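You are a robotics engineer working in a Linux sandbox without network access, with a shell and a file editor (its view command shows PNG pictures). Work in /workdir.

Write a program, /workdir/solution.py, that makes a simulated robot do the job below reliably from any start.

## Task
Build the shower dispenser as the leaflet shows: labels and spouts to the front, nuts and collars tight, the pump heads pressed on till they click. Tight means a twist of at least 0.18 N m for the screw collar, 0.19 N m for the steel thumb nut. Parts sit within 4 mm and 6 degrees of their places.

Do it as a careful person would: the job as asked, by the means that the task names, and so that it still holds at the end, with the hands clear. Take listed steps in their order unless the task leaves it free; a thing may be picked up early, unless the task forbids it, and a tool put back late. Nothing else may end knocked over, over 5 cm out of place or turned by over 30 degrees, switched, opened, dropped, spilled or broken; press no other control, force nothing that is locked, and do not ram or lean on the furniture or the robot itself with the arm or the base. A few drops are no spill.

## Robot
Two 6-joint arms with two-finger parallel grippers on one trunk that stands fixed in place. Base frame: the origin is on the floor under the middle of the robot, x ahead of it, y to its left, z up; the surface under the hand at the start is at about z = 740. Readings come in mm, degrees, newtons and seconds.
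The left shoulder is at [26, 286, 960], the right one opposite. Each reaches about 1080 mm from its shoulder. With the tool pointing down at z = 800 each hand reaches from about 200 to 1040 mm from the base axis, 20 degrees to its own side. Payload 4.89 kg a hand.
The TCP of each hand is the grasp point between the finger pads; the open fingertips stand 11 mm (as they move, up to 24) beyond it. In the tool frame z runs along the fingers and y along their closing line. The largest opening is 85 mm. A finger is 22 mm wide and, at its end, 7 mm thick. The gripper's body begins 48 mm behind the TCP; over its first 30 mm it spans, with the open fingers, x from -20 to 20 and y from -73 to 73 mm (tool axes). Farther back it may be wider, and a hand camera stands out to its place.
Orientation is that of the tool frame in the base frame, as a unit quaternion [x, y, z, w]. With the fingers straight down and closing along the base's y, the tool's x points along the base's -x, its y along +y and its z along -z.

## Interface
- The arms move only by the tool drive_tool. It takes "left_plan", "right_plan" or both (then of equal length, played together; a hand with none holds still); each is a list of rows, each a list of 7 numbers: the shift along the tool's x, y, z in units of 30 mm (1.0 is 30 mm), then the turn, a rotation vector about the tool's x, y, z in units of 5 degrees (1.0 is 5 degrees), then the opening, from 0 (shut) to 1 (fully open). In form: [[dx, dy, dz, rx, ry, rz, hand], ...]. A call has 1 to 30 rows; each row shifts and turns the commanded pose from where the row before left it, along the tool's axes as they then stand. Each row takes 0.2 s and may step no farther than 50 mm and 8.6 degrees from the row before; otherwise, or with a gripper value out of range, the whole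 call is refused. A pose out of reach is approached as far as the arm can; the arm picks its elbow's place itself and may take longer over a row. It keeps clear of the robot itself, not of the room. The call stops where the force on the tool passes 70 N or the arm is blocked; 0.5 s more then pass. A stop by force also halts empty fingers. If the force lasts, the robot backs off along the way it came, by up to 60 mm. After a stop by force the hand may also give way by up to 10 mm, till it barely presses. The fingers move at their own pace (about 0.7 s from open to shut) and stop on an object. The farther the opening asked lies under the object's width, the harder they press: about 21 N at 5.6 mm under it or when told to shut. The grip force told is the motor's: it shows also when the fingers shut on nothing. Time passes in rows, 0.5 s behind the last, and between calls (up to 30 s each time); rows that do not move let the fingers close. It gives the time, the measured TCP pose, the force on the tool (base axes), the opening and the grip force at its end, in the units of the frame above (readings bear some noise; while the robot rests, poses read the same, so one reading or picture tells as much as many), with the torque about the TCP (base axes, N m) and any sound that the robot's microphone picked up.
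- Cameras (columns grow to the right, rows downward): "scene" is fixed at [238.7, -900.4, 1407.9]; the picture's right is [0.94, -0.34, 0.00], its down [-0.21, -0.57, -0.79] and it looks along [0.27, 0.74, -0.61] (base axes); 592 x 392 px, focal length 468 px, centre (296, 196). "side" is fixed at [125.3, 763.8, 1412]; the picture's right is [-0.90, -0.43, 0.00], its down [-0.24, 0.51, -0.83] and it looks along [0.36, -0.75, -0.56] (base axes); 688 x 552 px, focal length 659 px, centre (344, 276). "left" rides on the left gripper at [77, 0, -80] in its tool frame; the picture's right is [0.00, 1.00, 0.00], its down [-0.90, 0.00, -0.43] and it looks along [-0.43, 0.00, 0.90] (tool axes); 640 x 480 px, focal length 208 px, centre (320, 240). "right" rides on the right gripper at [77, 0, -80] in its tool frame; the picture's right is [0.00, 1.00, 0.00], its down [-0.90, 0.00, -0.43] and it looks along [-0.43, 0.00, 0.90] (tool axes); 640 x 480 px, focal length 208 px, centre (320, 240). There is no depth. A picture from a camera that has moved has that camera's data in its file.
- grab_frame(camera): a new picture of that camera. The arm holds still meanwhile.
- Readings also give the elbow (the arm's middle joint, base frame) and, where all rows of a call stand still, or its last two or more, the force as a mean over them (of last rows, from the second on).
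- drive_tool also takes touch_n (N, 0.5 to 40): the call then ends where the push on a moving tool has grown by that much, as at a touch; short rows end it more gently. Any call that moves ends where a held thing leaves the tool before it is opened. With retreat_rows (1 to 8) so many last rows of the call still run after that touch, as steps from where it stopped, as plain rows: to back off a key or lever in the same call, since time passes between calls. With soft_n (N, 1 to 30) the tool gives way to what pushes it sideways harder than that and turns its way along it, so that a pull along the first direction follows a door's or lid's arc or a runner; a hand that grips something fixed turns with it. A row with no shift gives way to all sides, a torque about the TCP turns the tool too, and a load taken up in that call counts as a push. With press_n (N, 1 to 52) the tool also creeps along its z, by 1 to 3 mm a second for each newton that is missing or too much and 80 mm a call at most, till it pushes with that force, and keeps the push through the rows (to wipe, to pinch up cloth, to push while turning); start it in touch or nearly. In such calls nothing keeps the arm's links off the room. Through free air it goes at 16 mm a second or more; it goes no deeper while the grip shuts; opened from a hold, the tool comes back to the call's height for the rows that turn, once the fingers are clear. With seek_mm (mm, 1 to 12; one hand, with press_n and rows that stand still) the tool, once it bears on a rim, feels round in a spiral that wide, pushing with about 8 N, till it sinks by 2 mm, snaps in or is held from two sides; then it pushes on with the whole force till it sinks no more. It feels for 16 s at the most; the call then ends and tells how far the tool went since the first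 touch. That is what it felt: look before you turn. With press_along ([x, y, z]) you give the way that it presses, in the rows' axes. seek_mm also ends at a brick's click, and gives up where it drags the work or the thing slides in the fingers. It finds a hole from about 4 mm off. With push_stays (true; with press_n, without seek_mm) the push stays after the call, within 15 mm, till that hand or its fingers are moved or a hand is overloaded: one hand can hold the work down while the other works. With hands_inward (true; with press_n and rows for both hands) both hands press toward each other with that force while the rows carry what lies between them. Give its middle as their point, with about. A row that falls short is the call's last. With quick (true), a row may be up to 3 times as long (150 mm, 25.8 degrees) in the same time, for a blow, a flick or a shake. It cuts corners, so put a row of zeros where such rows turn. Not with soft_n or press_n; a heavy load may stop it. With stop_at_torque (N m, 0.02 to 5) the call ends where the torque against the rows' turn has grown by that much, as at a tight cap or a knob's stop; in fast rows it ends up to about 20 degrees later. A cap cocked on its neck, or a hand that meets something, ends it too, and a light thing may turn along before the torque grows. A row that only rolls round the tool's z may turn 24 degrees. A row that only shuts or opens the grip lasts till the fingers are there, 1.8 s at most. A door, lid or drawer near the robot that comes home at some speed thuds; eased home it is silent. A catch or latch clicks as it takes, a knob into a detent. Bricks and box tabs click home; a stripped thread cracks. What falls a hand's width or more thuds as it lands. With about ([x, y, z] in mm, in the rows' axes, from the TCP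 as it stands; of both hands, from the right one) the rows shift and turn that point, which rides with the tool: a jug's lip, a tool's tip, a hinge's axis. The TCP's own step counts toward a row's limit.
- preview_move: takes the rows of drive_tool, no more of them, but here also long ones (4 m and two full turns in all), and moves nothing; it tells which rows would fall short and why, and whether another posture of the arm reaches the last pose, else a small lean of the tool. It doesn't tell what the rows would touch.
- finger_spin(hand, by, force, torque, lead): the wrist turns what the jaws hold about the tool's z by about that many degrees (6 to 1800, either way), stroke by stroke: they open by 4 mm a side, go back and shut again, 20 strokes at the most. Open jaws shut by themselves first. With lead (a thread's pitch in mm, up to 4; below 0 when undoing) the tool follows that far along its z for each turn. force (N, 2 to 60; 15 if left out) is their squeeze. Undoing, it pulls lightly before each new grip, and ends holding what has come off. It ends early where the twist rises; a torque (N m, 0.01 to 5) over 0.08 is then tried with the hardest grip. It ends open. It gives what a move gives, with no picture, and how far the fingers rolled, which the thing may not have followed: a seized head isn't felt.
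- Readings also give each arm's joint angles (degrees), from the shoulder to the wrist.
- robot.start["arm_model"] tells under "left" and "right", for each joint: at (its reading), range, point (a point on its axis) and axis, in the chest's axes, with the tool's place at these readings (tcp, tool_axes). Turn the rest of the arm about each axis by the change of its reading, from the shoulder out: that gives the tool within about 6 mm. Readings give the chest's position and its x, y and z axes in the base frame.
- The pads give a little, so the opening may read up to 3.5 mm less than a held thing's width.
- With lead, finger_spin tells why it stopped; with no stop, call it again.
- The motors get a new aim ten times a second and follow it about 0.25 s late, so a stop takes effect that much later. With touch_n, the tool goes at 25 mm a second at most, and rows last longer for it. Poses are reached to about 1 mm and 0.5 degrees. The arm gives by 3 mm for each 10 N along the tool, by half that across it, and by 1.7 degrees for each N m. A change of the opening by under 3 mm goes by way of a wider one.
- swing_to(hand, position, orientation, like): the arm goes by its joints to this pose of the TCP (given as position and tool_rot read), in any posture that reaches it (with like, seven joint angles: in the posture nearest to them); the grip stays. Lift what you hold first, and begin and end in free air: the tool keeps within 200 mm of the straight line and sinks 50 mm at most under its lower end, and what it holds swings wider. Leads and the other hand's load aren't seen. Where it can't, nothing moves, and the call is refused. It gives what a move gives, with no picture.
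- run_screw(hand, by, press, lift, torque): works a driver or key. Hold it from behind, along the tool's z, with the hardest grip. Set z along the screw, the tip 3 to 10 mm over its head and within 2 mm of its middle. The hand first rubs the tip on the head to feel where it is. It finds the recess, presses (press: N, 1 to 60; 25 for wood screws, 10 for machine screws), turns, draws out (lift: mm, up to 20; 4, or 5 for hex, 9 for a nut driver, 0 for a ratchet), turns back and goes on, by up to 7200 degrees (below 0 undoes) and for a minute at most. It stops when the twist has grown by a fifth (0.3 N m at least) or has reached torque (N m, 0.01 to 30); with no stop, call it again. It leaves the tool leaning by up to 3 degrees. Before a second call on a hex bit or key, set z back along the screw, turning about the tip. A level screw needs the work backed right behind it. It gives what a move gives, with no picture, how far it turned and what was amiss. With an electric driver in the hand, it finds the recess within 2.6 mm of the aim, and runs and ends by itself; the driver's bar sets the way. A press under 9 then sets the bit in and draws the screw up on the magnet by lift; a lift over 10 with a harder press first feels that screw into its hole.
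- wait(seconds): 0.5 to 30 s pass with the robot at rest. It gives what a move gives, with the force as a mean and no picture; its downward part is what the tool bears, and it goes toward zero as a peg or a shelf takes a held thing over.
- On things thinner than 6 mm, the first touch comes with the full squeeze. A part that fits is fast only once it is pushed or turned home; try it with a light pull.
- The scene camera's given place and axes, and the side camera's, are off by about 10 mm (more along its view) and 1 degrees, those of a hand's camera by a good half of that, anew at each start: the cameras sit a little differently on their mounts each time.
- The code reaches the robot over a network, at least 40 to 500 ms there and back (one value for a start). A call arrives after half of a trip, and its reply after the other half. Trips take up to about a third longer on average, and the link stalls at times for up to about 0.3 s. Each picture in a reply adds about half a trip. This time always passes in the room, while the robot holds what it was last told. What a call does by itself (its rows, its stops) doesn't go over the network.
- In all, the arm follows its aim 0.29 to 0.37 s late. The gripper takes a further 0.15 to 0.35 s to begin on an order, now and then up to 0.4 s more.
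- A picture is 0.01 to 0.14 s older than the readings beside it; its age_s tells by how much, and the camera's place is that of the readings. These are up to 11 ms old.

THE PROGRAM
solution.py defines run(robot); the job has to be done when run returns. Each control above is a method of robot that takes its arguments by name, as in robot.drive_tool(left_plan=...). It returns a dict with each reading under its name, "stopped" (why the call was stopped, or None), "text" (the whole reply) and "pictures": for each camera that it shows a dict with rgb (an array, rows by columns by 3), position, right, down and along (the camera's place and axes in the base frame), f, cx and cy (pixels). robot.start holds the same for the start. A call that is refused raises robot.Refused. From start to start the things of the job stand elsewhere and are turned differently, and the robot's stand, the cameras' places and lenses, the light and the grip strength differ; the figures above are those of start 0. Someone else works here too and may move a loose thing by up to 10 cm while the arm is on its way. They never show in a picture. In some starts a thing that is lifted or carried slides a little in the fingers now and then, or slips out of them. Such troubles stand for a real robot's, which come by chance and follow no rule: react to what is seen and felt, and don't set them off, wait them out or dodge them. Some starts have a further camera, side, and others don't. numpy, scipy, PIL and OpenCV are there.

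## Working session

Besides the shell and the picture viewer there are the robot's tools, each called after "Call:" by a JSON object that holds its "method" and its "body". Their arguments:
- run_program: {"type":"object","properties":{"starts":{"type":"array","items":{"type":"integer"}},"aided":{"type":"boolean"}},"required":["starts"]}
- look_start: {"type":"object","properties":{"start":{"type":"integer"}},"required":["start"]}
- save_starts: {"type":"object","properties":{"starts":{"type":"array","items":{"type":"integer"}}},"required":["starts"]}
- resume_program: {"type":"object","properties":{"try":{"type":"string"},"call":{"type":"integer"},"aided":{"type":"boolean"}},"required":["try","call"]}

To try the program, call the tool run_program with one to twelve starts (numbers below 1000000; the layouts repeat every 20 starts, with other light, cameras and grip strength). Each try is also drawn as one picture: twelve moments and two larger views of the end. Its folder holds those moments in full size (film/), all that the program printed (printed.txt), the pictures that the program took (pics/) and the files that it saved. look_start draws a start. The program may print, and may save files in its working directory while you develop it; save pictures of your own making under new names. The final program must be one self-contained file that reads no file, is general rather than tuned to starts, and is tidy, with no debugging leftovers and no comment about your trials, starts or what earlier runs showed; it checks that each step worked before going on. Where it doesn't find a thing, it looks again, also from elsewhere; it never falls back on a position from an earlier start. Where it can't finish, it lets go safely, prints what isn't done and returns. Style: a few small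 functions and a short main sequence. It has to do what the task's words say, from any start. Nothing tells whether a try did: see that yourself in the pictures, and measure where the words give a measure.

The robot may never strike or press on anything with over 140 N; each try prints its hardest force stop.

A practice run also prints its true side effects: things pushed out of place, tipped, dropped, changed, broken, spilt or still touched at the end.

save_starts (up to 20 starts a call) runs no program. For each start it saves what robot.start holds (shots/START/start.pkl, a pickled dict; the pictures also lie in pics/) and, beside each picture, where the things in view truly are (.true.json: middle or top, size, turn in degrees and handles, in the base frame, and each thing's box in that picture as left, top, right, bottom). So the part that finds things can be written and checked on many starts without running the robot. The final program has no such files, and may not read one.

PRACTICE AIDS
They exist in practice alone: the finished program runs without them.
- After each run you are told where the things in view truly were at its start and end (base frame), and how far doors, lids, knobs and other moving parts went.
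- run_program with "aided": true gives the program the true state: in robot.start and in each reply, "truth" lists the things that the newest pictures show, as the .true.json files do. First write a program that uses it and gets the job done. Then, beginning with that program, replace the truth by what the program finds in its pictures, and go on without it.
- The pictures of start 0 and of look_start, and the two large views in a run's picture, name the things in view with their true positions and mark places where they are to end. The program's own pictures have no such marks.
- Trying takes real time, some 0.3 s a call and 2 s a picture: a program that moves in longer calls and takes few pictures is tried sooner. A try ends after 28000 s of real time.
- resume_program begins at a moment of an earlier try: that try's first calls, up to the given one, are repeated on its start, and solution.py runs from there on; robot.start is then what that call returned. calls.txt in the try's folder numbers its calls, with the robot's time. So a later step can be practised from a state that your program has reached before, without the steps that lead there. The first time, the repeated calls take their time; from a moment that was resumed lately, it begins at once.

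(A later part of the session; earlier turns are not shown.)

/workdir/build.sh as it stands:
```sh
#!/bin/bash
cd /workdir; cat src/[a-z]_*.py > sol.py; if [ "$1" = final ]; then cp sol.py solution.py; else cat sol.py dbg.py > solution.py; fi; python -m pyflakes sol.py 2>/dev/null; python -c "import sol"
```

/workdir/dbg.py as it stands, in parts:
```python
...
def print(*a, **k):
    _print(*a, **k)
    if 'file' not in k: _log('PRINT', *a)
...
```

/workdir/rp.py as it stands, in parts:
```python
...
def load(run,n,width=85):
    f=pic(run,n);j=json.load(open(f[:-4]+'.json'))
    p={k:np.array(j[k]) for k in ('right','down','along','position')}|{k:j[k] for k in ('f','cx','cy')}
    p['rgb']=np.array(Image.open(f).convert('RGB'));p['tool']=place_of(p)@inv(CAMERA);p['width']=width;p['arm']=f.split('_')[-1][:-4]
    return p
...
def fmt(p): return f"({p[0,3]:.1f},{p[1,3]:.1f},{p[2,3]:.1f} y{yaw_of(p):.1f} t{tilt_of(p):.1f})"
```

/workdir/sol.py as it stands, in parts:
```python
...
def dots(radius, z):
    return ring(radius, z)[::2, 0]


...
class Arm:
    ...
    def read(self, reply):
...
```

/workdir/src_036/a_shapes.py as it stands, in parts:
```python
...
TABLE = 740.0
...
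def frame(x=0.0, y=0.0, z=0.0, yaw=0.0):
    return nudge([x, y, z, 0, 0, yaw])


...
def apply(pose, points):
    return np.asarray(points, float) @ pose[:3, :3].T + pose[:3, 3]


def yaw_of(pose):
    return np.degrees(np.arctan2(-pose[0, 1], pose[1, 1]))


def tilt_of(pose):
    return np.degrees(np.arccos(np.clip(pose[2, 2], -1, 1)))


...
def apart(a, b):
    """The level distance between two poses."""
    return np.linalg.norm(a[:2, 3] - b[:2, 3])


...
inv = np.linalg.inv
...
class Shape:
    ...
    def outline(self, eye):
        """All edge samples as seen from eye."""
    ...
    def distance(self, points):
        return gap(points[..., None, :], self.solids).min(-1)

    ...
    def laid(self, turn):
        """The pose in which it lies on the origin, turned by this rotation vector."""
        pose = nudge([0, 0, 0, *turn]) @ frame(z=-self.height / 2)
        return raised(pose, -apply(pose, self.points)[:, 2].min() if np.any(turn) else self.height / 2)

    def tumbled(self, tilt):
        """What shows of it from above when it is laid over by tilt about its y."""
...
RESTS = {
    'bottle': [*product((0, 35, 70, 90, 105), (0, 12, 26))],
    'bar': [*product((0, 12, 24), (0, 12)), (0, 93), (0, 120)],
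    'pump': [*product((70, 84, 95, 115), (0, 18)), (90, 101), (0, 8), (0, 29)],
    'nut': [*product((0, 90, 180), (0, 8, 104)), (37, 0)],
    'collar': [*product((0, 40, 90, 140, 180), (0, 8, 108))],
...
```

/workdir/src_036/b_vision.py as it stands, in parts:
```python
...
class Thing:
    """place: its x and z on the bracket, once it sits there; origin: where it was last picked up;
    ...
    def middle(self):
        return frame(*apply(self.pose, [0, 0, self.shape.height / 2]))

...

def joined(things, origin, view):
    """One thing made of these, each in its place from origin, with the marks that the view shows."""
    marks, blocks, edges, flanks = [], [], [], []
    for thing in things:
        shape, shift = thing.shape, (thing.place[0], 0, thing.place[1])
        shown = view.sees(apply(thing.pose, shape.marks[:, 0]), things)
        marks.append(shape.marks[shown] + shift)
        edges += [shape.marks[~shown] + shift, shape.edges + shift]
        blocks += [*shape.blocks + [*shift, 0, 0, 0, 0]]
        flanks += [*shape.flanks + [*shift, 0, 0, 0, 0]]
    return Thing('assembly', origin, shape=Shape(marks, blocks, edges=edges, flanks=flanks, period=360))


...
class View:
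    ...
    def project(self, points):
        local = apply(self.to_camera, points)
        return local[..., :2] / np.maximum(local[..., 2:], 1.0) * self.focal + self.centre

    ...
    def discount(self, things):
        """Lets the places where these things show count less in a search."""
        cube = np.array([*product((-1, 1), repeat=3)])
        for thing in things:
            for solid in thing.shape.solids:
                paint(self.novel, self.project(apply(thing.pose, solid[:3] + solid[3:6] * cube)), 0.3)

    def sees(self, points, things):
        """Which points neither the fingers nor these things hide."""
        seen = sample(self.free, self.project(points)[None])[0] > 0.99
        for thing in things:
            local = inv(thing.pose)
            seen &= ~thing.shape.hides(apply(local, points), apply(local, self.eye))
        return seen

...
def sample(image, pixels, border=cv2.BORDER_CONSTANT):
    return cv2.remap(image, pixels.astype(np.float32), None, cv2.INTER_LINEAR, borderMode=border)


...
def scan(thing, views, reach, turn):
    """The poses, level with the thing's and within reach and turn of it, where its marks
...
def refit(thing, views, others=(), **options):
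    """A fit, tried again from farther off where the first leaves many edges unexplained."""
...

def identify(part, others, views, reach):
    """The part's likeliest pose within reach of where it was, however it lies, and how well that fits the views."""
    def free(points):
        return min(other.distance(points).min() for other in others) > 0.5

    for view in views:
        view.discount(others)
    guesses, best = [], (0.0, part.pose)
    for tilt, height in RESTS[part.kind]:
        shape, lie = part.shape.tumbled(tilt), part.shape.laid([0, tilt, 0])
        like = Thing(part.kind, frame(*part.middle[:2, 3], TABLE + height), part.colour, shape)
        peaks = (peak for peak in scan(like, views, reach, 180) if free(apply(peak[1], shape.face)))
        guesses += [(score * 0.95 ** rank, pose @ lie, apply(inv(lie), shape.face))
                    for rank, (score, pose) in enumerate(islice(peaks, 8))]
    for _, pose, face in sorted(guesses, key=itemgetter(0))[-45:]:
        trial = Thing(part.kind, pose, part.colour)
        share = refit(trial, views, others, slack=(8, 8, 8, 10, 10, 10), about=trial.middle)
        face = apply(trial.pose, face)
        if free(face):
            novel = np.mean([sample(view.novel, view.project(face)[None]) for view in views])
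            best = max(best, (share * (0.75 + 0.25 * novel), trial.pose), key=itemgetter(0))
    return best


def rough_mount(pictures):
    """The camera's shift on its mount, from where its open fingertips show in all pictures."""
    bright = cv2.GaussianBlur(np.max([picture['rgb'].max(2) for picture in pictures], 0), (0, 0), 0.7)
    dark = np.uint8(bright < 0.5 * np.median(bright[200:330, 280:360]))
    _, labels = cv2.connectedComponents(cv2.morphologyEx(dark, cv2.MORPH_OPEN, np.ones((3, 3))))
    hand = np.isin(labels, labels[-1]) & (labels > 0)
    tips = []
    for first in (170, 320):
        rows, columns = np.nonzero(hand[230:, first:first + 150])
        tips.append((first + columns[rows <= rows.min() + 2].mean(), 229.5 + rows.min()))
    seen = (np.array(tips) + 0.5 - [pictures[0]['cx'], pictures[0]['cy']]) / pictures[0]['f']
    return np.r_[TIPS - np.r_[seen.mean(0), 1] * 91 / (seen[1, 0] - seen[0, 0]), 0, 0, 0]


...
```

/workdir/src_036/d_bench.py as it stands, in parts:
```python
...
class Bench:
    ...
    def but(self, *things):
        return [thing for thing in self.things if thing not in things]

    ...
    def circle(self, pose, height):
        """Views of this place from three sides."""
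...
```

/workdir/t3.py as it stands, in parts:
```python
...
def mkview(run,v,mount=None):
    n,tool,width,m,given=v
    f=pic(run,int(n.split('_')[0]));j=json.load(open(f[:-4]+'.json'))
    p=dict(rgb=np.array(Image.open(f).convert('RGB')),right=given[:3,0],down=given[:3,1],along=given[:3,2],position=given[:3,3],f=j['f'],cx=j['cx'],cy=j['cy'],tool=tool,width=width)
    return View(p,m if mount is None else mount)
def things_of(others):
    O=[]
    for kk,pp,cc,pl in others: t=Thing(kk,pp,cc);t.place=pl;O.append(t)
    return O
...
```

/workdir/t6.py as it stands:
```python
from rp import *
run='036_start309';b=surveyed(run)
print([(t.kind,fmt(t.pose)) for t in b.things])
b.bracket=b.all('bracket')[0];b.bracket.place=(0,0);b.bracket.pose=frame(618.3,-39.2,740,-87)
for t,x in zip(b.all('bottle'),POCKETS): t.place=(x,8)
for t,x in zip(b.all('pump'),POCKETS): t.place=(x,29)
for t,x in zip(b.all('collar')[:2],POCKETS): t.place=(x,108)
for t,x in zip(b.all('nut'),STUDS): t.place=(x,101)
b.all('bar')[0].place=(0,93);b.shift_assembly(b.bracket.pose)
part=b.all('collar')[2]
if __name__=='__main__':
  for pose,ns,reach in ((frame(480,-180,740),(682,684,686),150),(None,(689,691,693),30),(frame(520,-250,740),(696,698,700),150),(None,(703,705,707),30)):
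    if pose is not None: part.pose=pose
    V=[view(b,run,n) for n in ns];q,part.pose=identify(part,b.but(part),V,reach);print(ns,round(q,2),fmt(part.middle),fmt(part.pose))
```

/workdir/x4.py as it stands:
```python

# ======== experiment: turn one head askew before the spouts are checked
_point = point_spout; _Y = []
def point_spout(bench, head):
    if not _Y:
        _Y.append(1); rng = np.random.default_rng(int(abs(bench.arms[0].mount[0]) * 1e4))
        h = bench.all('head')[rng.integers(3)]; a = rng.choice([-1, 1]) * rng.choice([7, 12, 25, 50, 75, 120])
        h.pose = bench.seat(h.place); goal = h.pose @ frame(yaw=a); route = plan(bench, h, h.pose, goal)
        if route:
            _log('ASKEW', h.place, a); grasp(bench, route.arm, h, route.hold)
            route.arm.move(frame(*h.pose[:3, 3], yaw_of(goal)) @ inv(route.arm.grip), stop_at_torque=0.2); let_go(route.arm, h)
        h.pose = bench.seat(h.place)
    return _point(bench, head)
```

View /workdir/v/a.png

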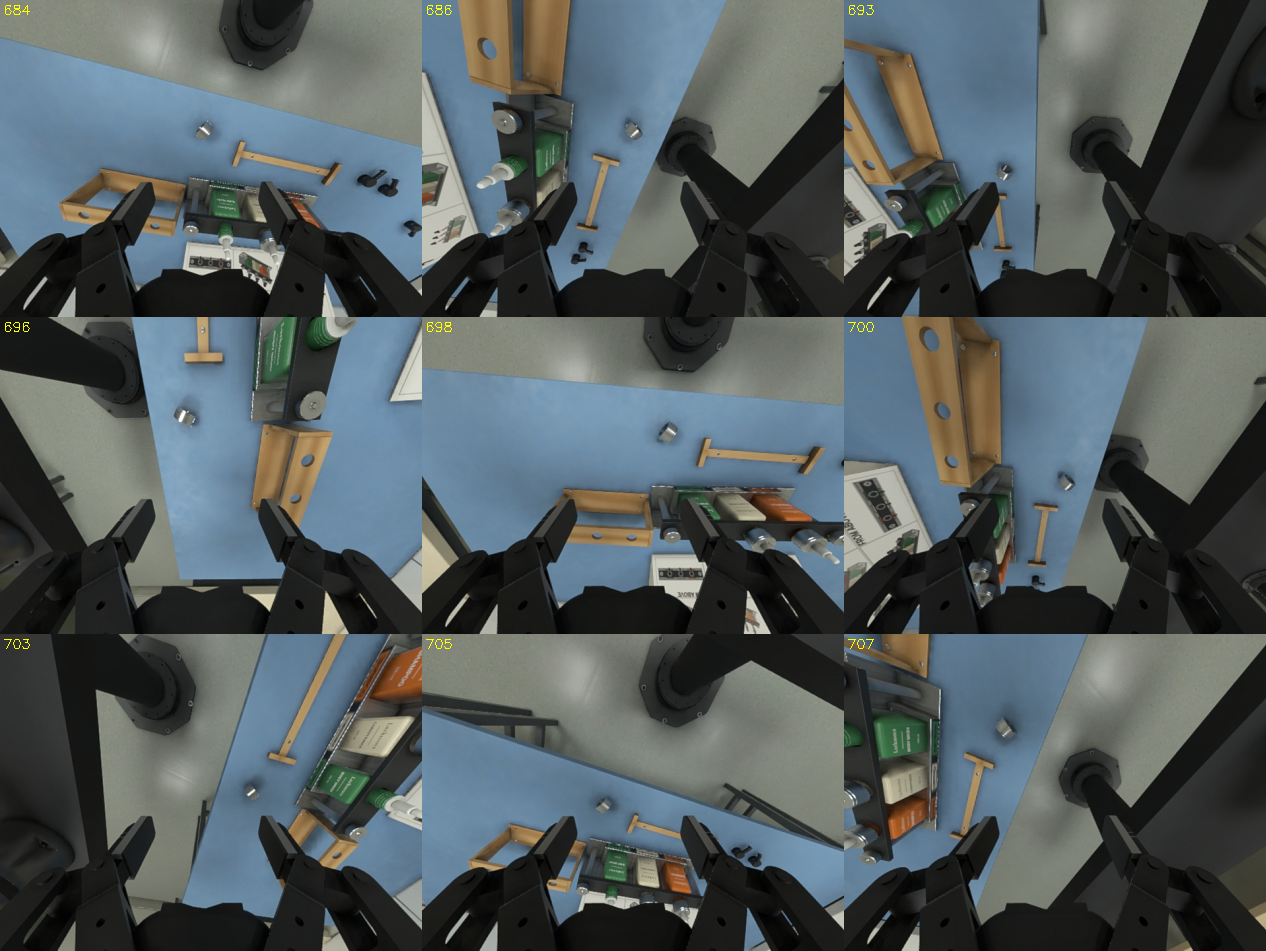

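```bash
cd /workdir; export OMP_NUM_THREADS=1 OPENBLAS_NUM_THREADS=1; cat > t7.py <<'E'
from t6 import *
def ident(part, others, views, reach):
    def free(points):
        return min(other.distance(points).min() for other in others) > 0.5
    for view in views:
        view.discount(others)
    guesses, out = [], []
    for tilt, height in RESTS[part.kind]:
        shape, lie = part.shape.tumbled(tilt), part.shape.laid([0, tilt, 0])
        like = Thing(part.kind, frame(*part.middle[:2, 3], TABLE + height), part.colour, shape)
        peaks = (peak for peak in scan(like, views, reach, 180) if free(apply(peak[1], shape.face)))
        guesses += [(score * 0.95 ** rank, pose @ lie, apply(inv(lie), shape.face),(tilt,height))
                    for rank, (score, pose) in enumerate(islice(peaks, 8))]
    for i,(s, pose, face,r) in enumerate(sorted(guesses, key=itemgetter(0))[::-1]):
        trial = Thing(part.kind, pose, part.colour)
        share = refit(trial, views, others, slack=(8, 8, 8, 10, 10, 10), about=trial.middle)
        out.append((share,i,s,r,trial))
    return out
if __name__=='__main__':
  for pose,ns in ((frame(480,-180,740),(682,684,686)),(frame(520,-250,740),(696,698,700))):
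    part.pose=pose
    V=[view(b,run,n) for n in ns];out=ident(part,b.but(part),V,150)
    for sh,i,s,r,t in sorted(out,key=itemgetter(0))[::-1][:10]+out[:6]:
        n=[int(v.sees(apply(t.pose,t.shape.outline(apply(inv(t.pose),v.eye))[:,0]),[t,*b.but(part)]).sum()) for v in V]
        print(f'{sh:.2f} rank {i} score {s:.2f}',r,fmt(t.middle),f'{tilt_of(t.pose):.0f}',n)
    print()
E
time python t7.py
```

```text
[('bar', '(514.2,0.1,752.0 y-90.0 t0.0)'), ('rest', '(514.2,0.1,740.0 y-90.0 t0.0)'), ('leaflet', '(813.8,46.3,740.0 y-85.9 t0.0)'), ('rack', '(646.9,-299.1,740.0 y-90.0 t0.0)'), ('bracket', '(605.7,-39.9,740.0 y-86.9 t0.0)'), ('bottle', '(615.2,200.7,740.0 y-89.9 t0.0)'), ('bottle', '(732.0,125.6,740.0 y-63.5 t0.0)'), ('bottle', '(527.8,486.5,740.0 y-76.9 t0.0)'), ('pump', '(648.4,-239.7,748.0 y-88.7 t0.0)'), ('pump', '(648.4,-299.8,748.0 y-90.8 t0.0)'), ('pump', '(648.5,-359.9,748.0 y-91.4 t0.0)'), ('collar', '(550.1,-280.5,740.0 y-89.1 t0.0)'), ('collar', '(480.9,-351.5,740.0 y-89.2 t0.0)'), ('collar', '(449.2,-126.8,740.0 y-88.2 t0.0)'), ('nut', '(651.5,291.1,740.0 y-90.9 t0.0)'), ('nut', '(710.5,229.9,740.0 y-89.1 t0.0)'), ('head', '(610.2,426.4,740.0 y115.8 t0.0)'), ('head', '(510.2,195.3,740.0 y-107.9 t0.0)'), ('head', '(522.4,262.4,740.0 y-65.7 t0.0)')]
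0.69 rank 40 score 0.17 (180, 108) (339.8,-287.5,865.7 y-0.0 t0.0) 141 [0, 0, 92]
0.68 rank 80 score 0.10 (140, 108) (344.6,-283.8,869.5 y-0.0 t0.0) 141 [0, 0, 92]
0.50 rank 74 score 0.11 (0, 108) (341.3,-284.2,866.9 y-0.0 t0.0) 39 [11, 0, 87]
0.47 rank 89 score 0.07 (180, 108) (339.9,-271.3,865.9 y-0.0 t0.0) 141 [39, 0, 93]
0.40 rank 12 score 0.23 (40, 0) (481.2,-186.9,755.3 y-0.0 t0.0) 40 [81, 81, 81]
0.40 rank 33 score 0.19 (90, 108) (404.3,-43.7,868.1 y-0.0 t0.0) 89 [12, 93, 63]
0.40 rank 25 score 0.20 (90, 108) (404.3,-43.6,867.7 y-0.0 t0.0) 89 [12, 93, 64]
0.39 rank 17 score 0.21 (40, 0) (481.4,-186.9,754.9 y-0.0 t0.0) 39 [81, 81, 81]
0.38 rank 0 score 0.29 (90, 0) (473.6,-185.0,756.0 y-0.0 t0.0) 97 [80, 83, 92]
0.36 rank 35 score 0.18 (90, 0) (474.0,-184.1,752.3 y-0.0 t0.0) 101 [93, 68, 92]
0.38 rank 0 score 0.29 (90, 0) (473.6,-185.0,756.0 y-0.0 t0.0) 97 [80, 83, 92]
0.29 rank 1 score 0.26 (90, 108) (381.2,-132.8,866.3 y-0.0 t0.0) 86 [82, 92, 6]
0.30 rank 2 score 0.26 (40, 0) (481.5,-184.2,758.3 y-0.0 t0.0) 40 [82, 81, 81]
0.34 rank 3 score 0.26 (140, 0) (480.2,-189.2,756.5 y-0.0 t0.0) 145 [91, 91, 91]
0.32 rank 4 score 0.25 (90, 0) (473.9,-184.7,756.3 y-0.0 t0.0) 83 [94, 92, 82]
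0.28 rank 5 score 0.25 (40, 8) (479.0,-183.7,766.2 y-0.0 t0.0) 36 [81, 81, 80]

0.54 rank 0 score 0.33 (90, 108) (369.9,-160.8,864.7 y-0.0 t0.0) 90 [88, 22, 0]
0.53 rank 52 score 0.16 (90, 108) (372.2,-161.2,865.1 y-0.0 t0.0) 90 [93, 25, 0]
0.48 rank 56 score 0.15 (90, 8) (484.7,-193.1,759.8 y-0.0 t0.0) 85 [93, 82, 82]
0.47 rank 8 score 0.28 (90, 0) (483.3,-192.0,756.2 y-0.0 t0.0) 90 [83, 92, 92]
0.46 rank 6 score 0.28 (90, 8) (483.6,-192.1,756.3 y-0.0 t0.0) 90 [83, 92, 92]
0.45 rank 35 score 0.19 (90, 108) (385.6,-163.6,863.3 y-0.0 t0.0) 90 [92, 51, 0]
0.45 rank 59 score 0.15 (90, 0) (484.8,-193.2,758.9 y-0.0 t0.0) 85 [93, 82, 81]
0.44 rank 5 score 0.28 (90, 108) (374.1,-161.6,859.9 y-0.0 t0.0) 90 [87, 40, 0]
0.43 rank 42 score 0.18 (90, 0) (407.0,-206.1,754.7 y-0.0 t0.0) 83 [91, 93, 92]
0.43 rank 16 score 0.24 (140, 0) (480.2,-185.7,751.7 y-0.0 t0.0) 146 [91, 90, 91]
0.54 rank 0 score 0.33 (90, 108) (369.9,-160.8,864.7 y-0.0 t0.0) 90 [88, 22, 0]
0.32 rank 1 score 0.31 (40, 8) (482.1,-190.6,763.8 y-0.0 t0.0) 35 [81, 81, 77]
0.28 rank 2 score 0.31 (140, 0) (477.2,-190.6,760.7 y-0.0 t0.0) 136 [91, 91, 92]
0.26 rank 3 score 0.30 (40, 0) (479.3,-189.0,757.4 y-0.0 t0.0) 39 [81, 81, 80]
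0.31 rank 4 score 0.28 (40, 8) (482.1,-190.1,765.3 y-0.0 t0.0) 38 [81, 81, 78]
0.44 rank 5 score 0.28 (90, 108) (374.1,-161.6,859.9 y-0.0 t0.0) 90 [87, 40, 0]

real	0m29.495s
user	0m29.423s
sys	0m0.068s
```

```bash
cd /workdir; export OMP_NUM_THREADS=1 OPENBLAS_NUM_THREADS=1; cat > t8.py <<'E'
from t6 import *
tiles=[]
ns=(682,684,686,689,691,693,696,698,700,703,705,707,710,712,714,718,720)
pose=frame(478,-187,740)
for n in ns:
    v=view(b,run,n);best=(0,None)
    like=Thing('collar',frame(478,-187,740),'grey',part.shape.tumbled(90))
    for s,p in islice(scan(like,[v],35,180),8):
        t=Thing('collar',p@part.shape.laid([0,90,0]));q=refit(t,[v],b.but(part),slack=(8,0,0,0,0,0) and (8,8,0,0,0,10),about=t.middle)
        best=max(best,(q,t),key=itemgetter(0))
    q,t=best
    if t is None: continue
    ax=t.pose[:2,2];print(n,f'{q:.2f}',fmt(t.middle),round(np.degrees(np.arctan2(ax[1],ax[0]))))
    img=load(run,n)['rgb'];c=v.project(t.middle[:3,3]).round().astype(int);k=4;h=35
    img=cv2.copyMakeBorder(img,h,h,h,h,0);tile=cv2.resize(img[c[1]:c[1]+2*h,c[0]:c[0]+2*h],None,fx=k,fy=k,interpolation=cv2.INTER_CUBIC)
    e=apply(t.pose,t.shape.outline(apply(inv(t.pose),v.eye))[:,0]);e=e[v.sees(e,[t])]
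    for x in v.project(e): cv2.circle(tile,tuple(((x-c+h+.5)*k).astype(int).tolist()),1,(255,0,0),-1)
    cv2.putText(tile,str(n),(3,15),0,.5,(255,255,0));tiles.append(tile)
tiles+=[0*tiles[0]]*(-len(tiles)%5)
Image.fromarray(np.vstack([np.hstack(tiles[i:i+5]) for i in range(0,len(tiles),5)])).save('v/a.png')
E
time python t8.py | tail -n +2
```

```text
682 0.44 (482.4,-198.6,756.5 y-0.0 t0.0) -32
684 0.37 (483.9,-197.2,756.5 y-0.0 t0.0) -28
686 0.79 (479.6,-188.8,756.5 y-0.0 t0.0) 58
689 0.75 (479.4,-189.3,756.5 y-0.0 t0.0) 61
691 0.65 (479.2,-189.5,756.5 y-0.0 t0.0) 61
693 0.66 (479.5,-189.0,756.5 y-0.0 t0.0) 59
696 0.52 (487.6,-194.2,756.5 y-0.0 t0.0) 61
698 0.52 (479.1,-189.3,756.5 y-0.0 t0.0) -124
700 0.84 (479.2,-189.3,756.5 y-0.0 t0.0) 58
703 0.55 (473.6,-185.9,756.5 y-0.0 t0.0) 50
705 0.70 (480.5,-189.2,756.5 y-0.0 t0.0) 61
707 0.66 (480.3,-189.5,756.5 y-0.0 t0.0) 59
710 0.62 (480.7,-188.5,756.5 y-0.0 t0.0) 137
712 0.73 (479.7,-189.3,756.5 y-0.0 t0.0) 59
714 0.72 (479.6,-189.0,756.5 y-0.0 t0.0) 60
718 0.50 (480.3,-193.9,756.5 y-0.0 t0.0) -132
720 0.08 (453.4,-170.0,756.5 y-0.0 t0.0) 9
real	0m6.894s
user	0m6.811s
sys	0m0.060s
```

View /workdir/v/a.png

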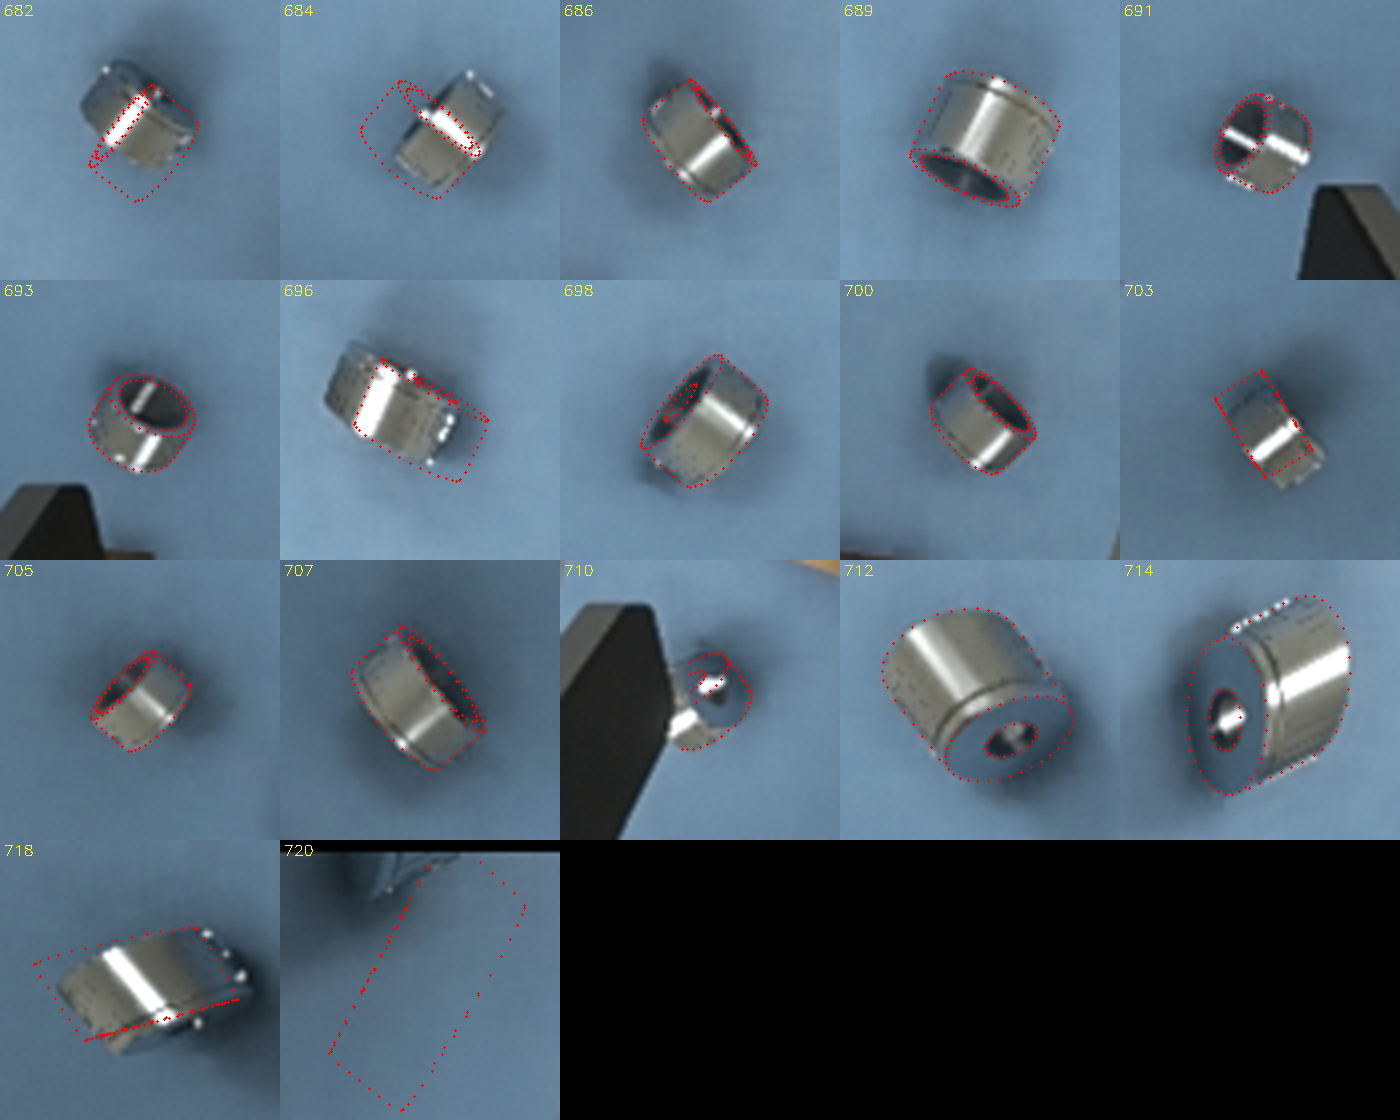

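```bash
cd /workdir; export OMP_NUM_THREADS=1 OPENBLAS_NUM_THREADS=1; grep -c identify runs/03[45]*/log.txt; grep -h identify runs/03[45]*/log.txt | cut -c1-150; cat x3.py; ls *.py
```

```text
runs/034_start214/log.txt:0
runs/035_start220/log.txt:0
runs/035_start221/log.txt:0
runs/035_start222/log.txt:0
runs/035_start223/log.txt:2
runs/035_start224/log.txt:0
runs/035_start226/log.txt:0
runs/035_start228/log.txt:0
runs/035_start229/log.txt:6
runs/035_start236/log.txt:0
runs/035_start255/log.txt:6
[875 #416] identify collar 150 q 0.92 (459.0,-490.7,740.6 y-121.3 t2.4)  err[0.3, 0.1, 0.5] Tyaw -145.0 Ttilt 0
[896 #422] identify collar 30 q 0.89 (459.1,-491.2,740.5 y-4.7 t1.5)  err[0.3, -0.2, 0.5] Tyaw -145.0 Ttilt 0
[159 #90] identify bottle 150 q 0.72 (612.3,201.3,740.5 y-5.9 t0.8)  err[0.5, 0.2, -0.3] Tyaw -5.0 Ttilt 0
[181 #96] identify bottle 30 q 0.71 (611.9,200.7,739.9 y-5.4 t0.4)  err[0.5, -0.1, -0.8] Tyaw -5.0 Ttilt 0
[241 #129] identify bottle 150 q 0.77 (612.1,200.8,740.6 y-6.7 t0.5)  err[0.6, -0.1, -0.2] Tyaw -7.0 Ttilt 0
[263 #135] identify bottle 30 q 0.74 (612.3,200.8,740.1 y-7.2 t0.5)  err[0.8, -0.1, -0.7] Tyaw -7.0 Ttilt 0
[1468 #715] identify head 150 q 0.91 (524.7,189.6,740.6 y-97.1 t0.2)  err[0.1, -0.0, 0.3] Tyaw -97.0 Ttilt 0
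[1490 #721] identify head 30 q 0.91 (524.5,189.7,740.4 y-97.0 t0.4)  err[-0.1, 0.0, 0.0] Tyaw -97.0 Ttilt 0
[439 #298] identify bar 150 q 0.70 (465.0,-1.0,751.8 y90.3 t0.3)  err[0.0, 0.0, -0.2] Tyaw -90.0 Ttilt 0
[468 #304] identify bar 30 q 0.70 (464.9,-1.2,751.6 y-89.6 t1.4)  err[-0.0, -0.2, -0.4] Tyaw -90.0 Ttilt 0
[768 #397] identify nut 150 q 0.92 (558.8,163.3,739.3 y179.9 t6.1)  err[1.1, 0.2, -0.8] Tyaw -79.0 Ttilt 0
[787 #403] identify nut 30 q 0.94 (557.3,162.9,738.9 y-65.5 t1.2)  err[0.3, 0.0, -1.1] Tyaw -79.0 Ttilt 0
[837 #432] identify nut 150 q 0.94 (556.6,161.7,739.2 y-18.2 t6.4)  err[-0.0, -0.6, -0.8] Tyaw -79.0 Ttilt 0
[855 #438] identify nut 30 q 0.89 (557.6,162.7,739.2 y-124.8 t2.3)  err[0.4, -0.1, -0.8] Tyaw -79.0 Ttilt 0

# ======== experiment: let parts fall on purpose during the job
_drive = Arm.drive; _X = dict(rng=None, plan={})
def _dropping(arm, steps, **options):
    part = arm.held
    if _X['rng'] is None and arm.mount.any(): _X['rng'] = np.random.default_rng(int(abs(arm.mount[0]) * 1e4))
    if part and not options and len(steps) > 1:
        rng = _X['rng']
        if id(part) not in _X['plan']:
            _X['plan'][id(part)] = rng.uniform(40, 420) if rng.random() < CHANCE.get(part.kind, 0) else 1e9
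        way = np.cumsum([np.linalg.norm(s[:3, 3]) for s in steps]); left = _X['plan'][id(part)]
        if way[-1] > left:
            k = int(np.searchsorted(way, left)); _X['plan'][id(part)] = 1e9
            rows = [[*s[:3, 3] / 30, *Rotation.from_matrix(s[:3, :3]).as_rotvec(degrees=True) / 5, 0 if i < k - 1 else (arm.width + 25) / 85] for i, s in enumerate(steps[:k + 2][:30])]
            arm.read(arm.robot.drive_tool(**{arm.name + '_plan': np.array(rows).tolist()}))
            arm.held = None; _log('DROP', part.kind, _fmt(part.pose))
            raise Trouble(f'the {part.kind} was let fall')
        _X['plan'][id(part)] = left - way[-1]
    return _drive(arm, steps, **options)
Arm.drive = _dropping
_install = install
def install(bench, part, place):
    if part.kind == STOP: raise Trouble('end of test')
    _install(bench, part, place)
alltruth.py
an1.py
an2.py
ba1.py
cal0.py
crop.py
data.py
dbg.py
dd.py
ef.py
fd0.py
fd1.py
fd2.py
fd3.py
fd4.py
fd5.py
fd6.py
geo.py
ih.py
ih2.py
ih3.py
ih4.py
ih5.py
lay.py
lib0.py
lib1.py
m1.py
m2.py
m3.py
m4.py
m4b.py
mont.py
pn.py
rg.py
rg2.py
rp.py
scan2.py
sol.py
solution.py
solution_036.py
t1.py
t2.py
t3.py
t4.py
t5.py
t6.py
t7.py
t8.py
tb.py
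tb2.py
tb3.py
td.py
tf.py
tl.py
tp.py
tp2.py
tp3.py
tp4.py
tp5.py
tq.py
tr.py
tv.py
tv2.py
tv3.py
tvx.py
tw.py
tw2.py
unused.py
x1.py
x2.py
x3.py
x4.py
```

```bash
cd /workdir; export OMP_NUM_THREADS=1 OPENBLAS_NUM_THREADS=1; python - <<'E'
p='src/b_vision.py'; s=open(p).read()
old=s[s.index('def identify'):s.index('def rough_mount')]
new='''def guesses(part, others, views, reach):
    """Rough poses in which the part may lie, the likeliest first, each with the points of it that then face up."""
    found = []
    for tilt, height in RESTS[part.kind]:
        shape, lie = part.shape.tumbled(tilt), part.shape.laid([0, tilt, 0])
        like = Thing(part.kind, frame(*part.middle[:2, 3], TABLE + height), part.colour, shape)
        peaks = (peak for peak in scan(like, views, reach, 180) if distance_to(others, apply(peak[1], shape.face)) > 0.5)
        found += [(score * 0.95 ** rank, pose @ lie, apply(inv(lie), shape.face))
                  for rank, (score, pose) in enumerate(islice(peaks, 8))]
    return [(pose, face) for _, pose, face in sorted(found, key=itemgetter(0), reverse=True)]


def identify(part, others, views, reach):
    """How well the part's likeliest pose within reach fits the views, however it lies, and that pose. Poses that hang in
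    the air or where other things show count less. A glint can draw a fit aside, so the best are also tried from close by."""
    def judge(pose, face):
        trial = Thing(part.kind, pose, part.colour)
        share = refit(trial, views, others, slack=(8, 8, 8, 10, 10, 10), about=trial.middle)
        face, points = apply(trial.pose, face), apply(trial.pose, part.shape.points)
        novel = np.mean([sample(view.novel, view.project(face)[None]) for view in views])
        borne = np.interp(min(points[:, 2].min() - TABLE, distance_to(others, points)), (6, 25), (1, 0.5))
        return share * (0.75 + 0.25 * novel) * borne * (distance_to(others, face) > 0.5), trial.pose

    for view in views:
        view.discount(others)
    tried = [(*judge(pose, face), pose, face) for pose, face in guesses(part, others, views, reach)[:45]]
    best = max([(0.0, part.pose), *(trial[:2] for trial in tried)], key=itemgetter(0))
    for (*_, pose, face), shift in product(sorted(tried, key=itemgetter(0))[-6:], dots(6, 0)):
        if best[0] < 0.65:
            best = max(best, judge(frame(*shift) @ pose, face), key=itemgetter(0))
    return best


'''
s=s.replace(old,new)
s=s.replace('''def joined(things''','''def distance_to(things, points):
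    return min(thing.distance(points).min() for thing in things)


def joined(things''')
open(p,'w').write(s)
E
./build.sh; cat > t9.py <<'E'
from t6 import *
for pose,ns,reach in ((frame(480,-180,740),(682,684,686),150),(frame(480,-190,740),(689,691,693),30),(frame(520,-250,740),(696,698,700),150),(frame(480,-190,740),(703,705,707),30),(frame(520,0,740),(710,712,714),200),(frame(480,-190,740),(682,684,696),30)):
    part.pose=pose
    V=[view(b,run,n) for n in ns];q,part.pose=identify(part,b.but(part),V,reach);print(ns,round(q,2),fmt(part.middle),fmt(part.pose))
E
time python t9.py | tail -n +2; python -c "
from sol import *; print(dots(6,0).round(1))"
```

```text
(682, 684, 686) 0.42 (481.1,-186.9,753.5 y-0.0 t0.0) (484.5,-182.7,746.3 y-142.6 t37.2)
(689, 691, 693) 0.68 (479.5,-189.0,756.3 y-0.0 t0.0) (475.1,-196.9,756.1 y61.1 t88.6)
(696, 698, 700) 0.72 (479.4,-188.8,755.9 y-0.0 t0.0) (474.8,-196.6,755.8 y59.3 t89.4)
(703, 705, 707) 0.7 (479.6,-189.7,758.5 y-0.0 t0.0) (474.9,-197.4,758.7 y58.5 t91.5)
(710, 712, 714) 0.47 (480.0,-187.3,757.9 y-0.0 t0.0) (484.5,-184.5,750.6 y-154.8 t36.1)
(682, 684, 696) 0.45 (470.8,-191.5,746.1 y-0.0 t0.0) (478.2,-196.3,747.7 y148.2 t100.5)
[[ 6.   0.   0. ]
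 [ 4.7  3.7  0. ]
 [ 1.5  5.8  0. ]
 [-2.4  5.5  0. ]
 [-5.3  2.9  0. ]
 [-5.9 -1.   0. ]
 [-4.1 -4.4  0. ]
 [-0.5 -6.   0. ]
 [ 3.3 -5.   0. ]
 [ 5.7 -1.9  0. ]]
real	1m8.576s
user	1m8.501s
sys	0m0.068s
```

```bash
cd /workdir; export OMP_NUM_THREADS=1 OPENBLAS_NUM_THREADS=1; python - <<'E'
p='src/b_vision.py'; s=open(p).read()
old=s[s.index('    tried = [(*judge'):s.index('def rough_mount')]
new='''    rough = guesses(part, others, views, reach)
    best = max([(0.0, part.pose), *(judge(pose, face) for pose, face in rough[:45])], key=itemgetter(0))
    for pose, face in rough:
        x, y, _ = apply(best[1] - pose, [0, 0, part.shape.height / 2])
        if best[0] < 0.65 and 2 < np.hypot(x, y) < 15:
            best = max(best, judge(frame(x, y) @ pose, face), key=itemgetter(0))
    return best


'''
s=s.replace(old,new)
open(p,'w').write(s)
E
./build.sh; time python t9.py | tail -n +2
```

```text
(682, 684, 686) 0.4 (481.2,-186.9,755.3 y-0.0 t0.0) (484.5,-182.2,748.3 y-126.1 t39.9)
(689, 691, 693) 0.68 (479.5,-189.0,756.3 y-0.0 t0.0) (475.1,-196.9,756.1 y61.1 t88.6)
(696, 698, 700) 0.69 (479.6,-189.7,757.6 y-0.0 t0.0) (474.9,-197.3,757.5 y58.4 t89.3)
(703, 705, 707) 0.7 (479.6,-189.7,758.5 y-0.0 t0.0) (474.9,-197.4,758.7 y58.5 t91.5)
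(710, 712, 714) 0.48 (480.4,-188.2,756.1 y-0.0 t0.0) (484.5,-187.6,748.1 y-176.4 t27.2)
(682, 684, 696) 0.39 (483.3,-190.5,758.2 y-0.0 t0.0) (480.0,-198.8,758.6 y68.0 t92.2)
real	0m59.414s
user	0m59.365s
sys	0m0.044s
```

```bash
cd /workdir; export OMP_NUM_THREADS=1 OPENBLAS_NUM_THREADS=1; cat > t10.py <<'E'
from t6 import *
true=frame(479.5,-189.2,740,59.5)@part.shape.laid([0,90,0])
for pose,ns,reach in ((frame(480,-180,740),(682,684,686),150),(frame(520,0,740),(710,712,714),200),(frame(480,-190,740),(682,684,696),30)):
    V=[view(b,run,n) for n in ns];t=Thing('collar',true);q=refit(t,V,b.but(part),slack=(8,8,8,10,10,10),about=t.middle);print(ns,round(q,2),fmt(t.middle))
    part.pose=pose
    for v in V: v.discount(b.but(part))
    for i,(p,f) in enumerate(guesses(part,b.but(part),V,reach)):
        t=Thing('collar',p)
        if apart(t.middle,frame(479.5,-189.2))<20 and abs(tilt_of(p)-90)<5: print('  ',i,fmt(t.middle),round(yaw_of(p)))
E
time python t10.py | tail -n +2
```

```text
(682, 684, 686) 0.74 (479.8,-189.1,756.6 y-0.0 t0.0)
   0 (472.5,-184.5,756.5 y-0.0 t0.0) 152
   4 (472.5,-184.5,756.5 y-0.0 t0.0) -28
   6 (471.0,-184.5,764.5 y-0.0 t0.0) -28
   19 (487.5,-187.5,764.5 y-0.0 t0.0) -28
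   22 (487.5,-192.0,756.5 y-0.0 t0.0) -28
   29 (471.0,-183.0,764.5 y-0.0 t0.0) 152
   35 (475.5,-184.5,756.5 y-0.0 t0.0) 138
   39 (486.0,-190.5,764.5 y-0.0 t0.0) 152
   58 (484.5,-192.0,764.5 y-0.0 t0.0) 138
   67 (481.5,-187.5,764.5 y-0.0 t0.0) -55
(710, 712, 714) 0.71 (479.5,-189.1,756.2 y-0.0 t0.0)
   1 (472.0,-187.5,756.5 y-0.0 t0.0) 152
   3 (473.5,-186.0,756.5 y-0.0 t0.0) -28
   8 (472.0,-189.0,756.5 y-0.0 t0.0) 138
   12 (475.0,-184.5,764.5 y-0.0 t0.0) 152
   31 (473.5,-186.0,764.5 y-0.0 t0.0) -28
(682, 684, 696) 0.69 (479.9,-189.3,756.0 y-0.0 t0.0)
   0 (470.4,-186.8,756.5 y-0.0 t0.0) 152
   1 (486.4,-194.3,756.5 y-0.0 t0.0) -28
   2 (485.4,-192.1,764.5 y-0.0 t0.0) -28
   4 (471.4,-184.6,756.5 y-0.0 t0.0) -28
   6 (473.6,-184.6,764.5 y-0.0 t0.0) 138
   8 (485.4,-196.4,756.5 y-0.0 t0.0) 152
   10 (473.6,-186.8,764.5 y-0.0 t0.0) 152
   15 (473.6,-182.5,756.5 y-0.0 t0.0) 138
   20 (484.3,-196.4,756.5 y-0.0 t0.0) 138
   24 (469.3,-185.7,764.5 y-0.0 t0.0) -28
   34 (478.9,-183.6,764.5 y-0.0 t0.0) -55
   39 (475.7,-183.6,756.5 y-0.0 t0.0) -55
   42 (485.4,-197.5,764.5 y-0.0 t0.0) 138
   47 (488.6,-194.3,756.5 y-0.0 t0.0) 69
   49 (490.7,-188.9,764.5 y-0.0 t0.0) 166
   52 (477.9,-187.9,764.5 y-0.0 t0.0) -180
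real	0m10.507s
user	0m10.428s
sys	0m0.074s
```

```bash
cd /workdir; export OMP_NUM_THREADS=1 OPENBLAS_NUM_THREADS=1; python - <<'E'
p='src/b_vision.py'; s=open(p).read()
old=s[s.index('    for pose, face in rough:'):s.index('def rough_mount')]
new='''    for (pose, face), turn in product(rough, (0, 90)):
        own, middle = (apply(way, [0, 0, part.shape.height / 2]) for way in (pose, best[1]))
        if best[0] < 0.65 and np.linalg.norm(own - middle) < 15:
            best = max(best, judge(frame(*middle[:2], 0, turn) @ frame(*-own[:2]) @ pose, face), key=itemgetter(0))
    return best


'''
s=s.replace(old,new)
s=s.replace('''A glint can draw a fit aside, so the best are also tried from close by."""''','''A glint can mislead, so a poor fit is tried anew on the spot, crosswise too."""''')
open(p,'w').write(s)
E
./build.sh; time python t9.py | tail -n +2; sed -n '/^def identify/,/^def rough_mount/p' sol.py
```

```text
(682, 684, 686) 0.75 (479.8,-189.1,756.5 y-0.0 t0.0) (475.2,-196.9,756.6 y59.2 t90.1)
(689, 691, 693) 0.68 (479.5,-189.0,756.3 y-0.0 t0.0) (475.1,-196.9,756.1 y61.1 t88.6)
(696, 698, 700) 0.69 (479.6,-189.7,757.6 y-0.0 t0.0) (474.9,-197.3,757.5 y58.4 t89.3)
(703, 705, 707) 0.7 (479.6,-189.7,758.5 y-0.0 t0.0) (474.9,-197.4,758.7 y58.5 t91.5)
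(710, 712, 714) 0.71 (479.5,-189.1,756.2 y-0.0 t0.0) (474.9,-196.9,756.1 y59.2 t89.5)
(682, 684, 696) 0.68 (479.8,-189.2,756.0 y-0.0 t0.0) (475.2,-197.0,756.1 y59.8 t90.3)
def identify(part, others, views, reach):
    """How well the part's likeliest pose within reach fits the views, however it lies, and that pose. Poses that hang in
    the air or where other things show count less. A glint can mislead, so a poor fit is tried anew on the spot, crosswise too."""
    def judge(pose, face):
        trial = Thing(part.kind, pose, part.colour)
        share = refit(trial, views, others, slack=(8, 8, 8, 10, 10, 10), about=trial.middle)
        face, points = apply(trial.pose, face), apply(trial.pose, part.shape.points)
        novel = np.mean([sample(view.novel, view.project(face)[None]) for view in views])
        borne = np.interp(min(points[:, 2].min() - TABLE, distance_to(others, points)), (6, 25), (1, 0.5))
        return share * (0.75 + 0.25 * novel) * borne * (distance_to(others, face) > 0.5), trial.pose

    for view in views:
        view.discount(others)
    rough = guesses(part, others, views, reach)
    best = max([(0.0, part.pose), *(judge(pose, face) for pose, face in rough[:45])], key=itemgetter(0))
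    for (pose, face), turn in product(rough, (0, 90)):
        own, middle = (apply(way, [0, 0, part.shape.height / 2]) for way in (pose, best[1]))
        if best[0] < 0.65 and np.linalg.norm(own - middle) < 15:
            best = max(best, judge(frame(*middle[:2], 0, turn) @ frame(*-own[:2]) @ pose, face), key=itemgetter(0))
    return best


def rough_mount(pictures):
real	0m50.916s
user	0m50.849s
sys	0m0.058s
```

```bash
cd /workdir; export OMP_NUM_THREADS=1 OPENBLAS_NUM_THREADS=1; cat > t11.py <<'E'
# replay identify calls of dev runs against the truth
from t3 import *
from rp import fmt
for run in sys.argv[1:]:
    for n,k,c,p0,p,q,others,opt,views,truth in pickle.load(open(f'runs/{run}/snaps.pkl','rb')):
        if 'identify' not in opt: continue
        t=Thing(k,p0,c);q1,t.pose=identify(t,things_of(others),[mkview(run,v) for v in views],opt['identify'])
        print(run,n,k,opt['identify'],f'was {q:.2f}',fmt(p),f'now {q1:.2f}',fmt(t.pose),flush=True)
E
(python t11.py 035_start223 035_start229 > v/o1.txt &  python t11.py 035_start255 > v/o2.txt; wait); cat v/o1.txt v/o2.txt
./build.sh; cat x3.py x4.py >> solution.py; echo "
CHANCE = dict(collar=0.3, nut=0.3, head=0.25, bottle=0.15, pump=0.15, bar=0.15); STOP = None" >> solution.py; python -c "import ast;ast.parse(open('solution.py').read())"
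```

```text
035_start223 416 collar 150 was 0.92 (459.0,-490.7,740.6 y-121.3 t2.4) now 0.92 (459.0,-490.7,740.6 y-121.3 t2.4)
035_start223 422 collar 30 was 0.89 (459.1,-491.2,740.5 y-4.7 t1.5) now 0.89 (459.1,-491.2,740.5 y-4.7 t1.5)
035_start229 90 bottle 150 was 0.72 (612.3,201.3,740.5 y-5.9 t0.8) now 0.72 (612.3,201.3,740.5 y-5.9 t0.8)
035_start229 96 bottle 30 was 0.71 (611.9,200.7,739.9 y-5.4 t0.4) now 0.71 (611.9,200.7,739.9 y-5.4 t0.4)
035_start229 129 bottle 150 was 0.77 (612.1,200.8,740.6 y-6.7 t0.5) now 0.77 (612.1,200.8,740.6 y-6.7 t0.5)
035_start229 135 bottle 30 was 0.74 (612.3,200.8,740.1 y-7.2 t0.5) now 0.74 (612.3,200.8,740.1 y-7.2 t0.5)
035_start229 715 head 150 was 0.91 (524.7,189.6,740.6 y-97.1 t0.2) now 0.91 (524.7,189.6,740.6 y-97.1 t0.2)
035_start229 721 head 30 was 0.91 (524.5,189.7,740.4 y-97.0 t0.4) now 0.91 (524.5,189.7,740.4 y-97.0 t0.4)
035_start255 298 bar 150 was 0.70 (465.0,-1.0,751.8 y90.3 t0.3) now 0.70 (465.0,-1.0,751.8 y90.3 t0.3)
035_start255 304 bar 30 was 0.70 (464.9,-1.2,751.6 y-89.6 t1.4) now 0.70 (464.9,-1.2,751.6 y-89.6 t1.4)
035_start255 397 nut 150 was 0.92 (558.8,163.3,739.3 y179.9 t6.1) now 0.92 (558.8,163.3,739.3 y179.9 t6.1)
035_start255 403 nut 30 was 0.94 (557.3,162.9,738.9 y-65.5 t1.2) now 0.94 (557.3,162.9,738.9 y-65.5 t1.2)
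035_start255 432 nut 150 was 0.94 (556.6,161.7,739.2 y-18.2 t6.4) now 0.94 (556.6,161.7,739.2 y-18.2 t6.4)
035_start255 438 nut 30 was 0.89 (557.6,162.7,739.2 y-124.8 t2.3) now 0.89 (557.6,162.7,739.2 y-124.8 t2.3)
```

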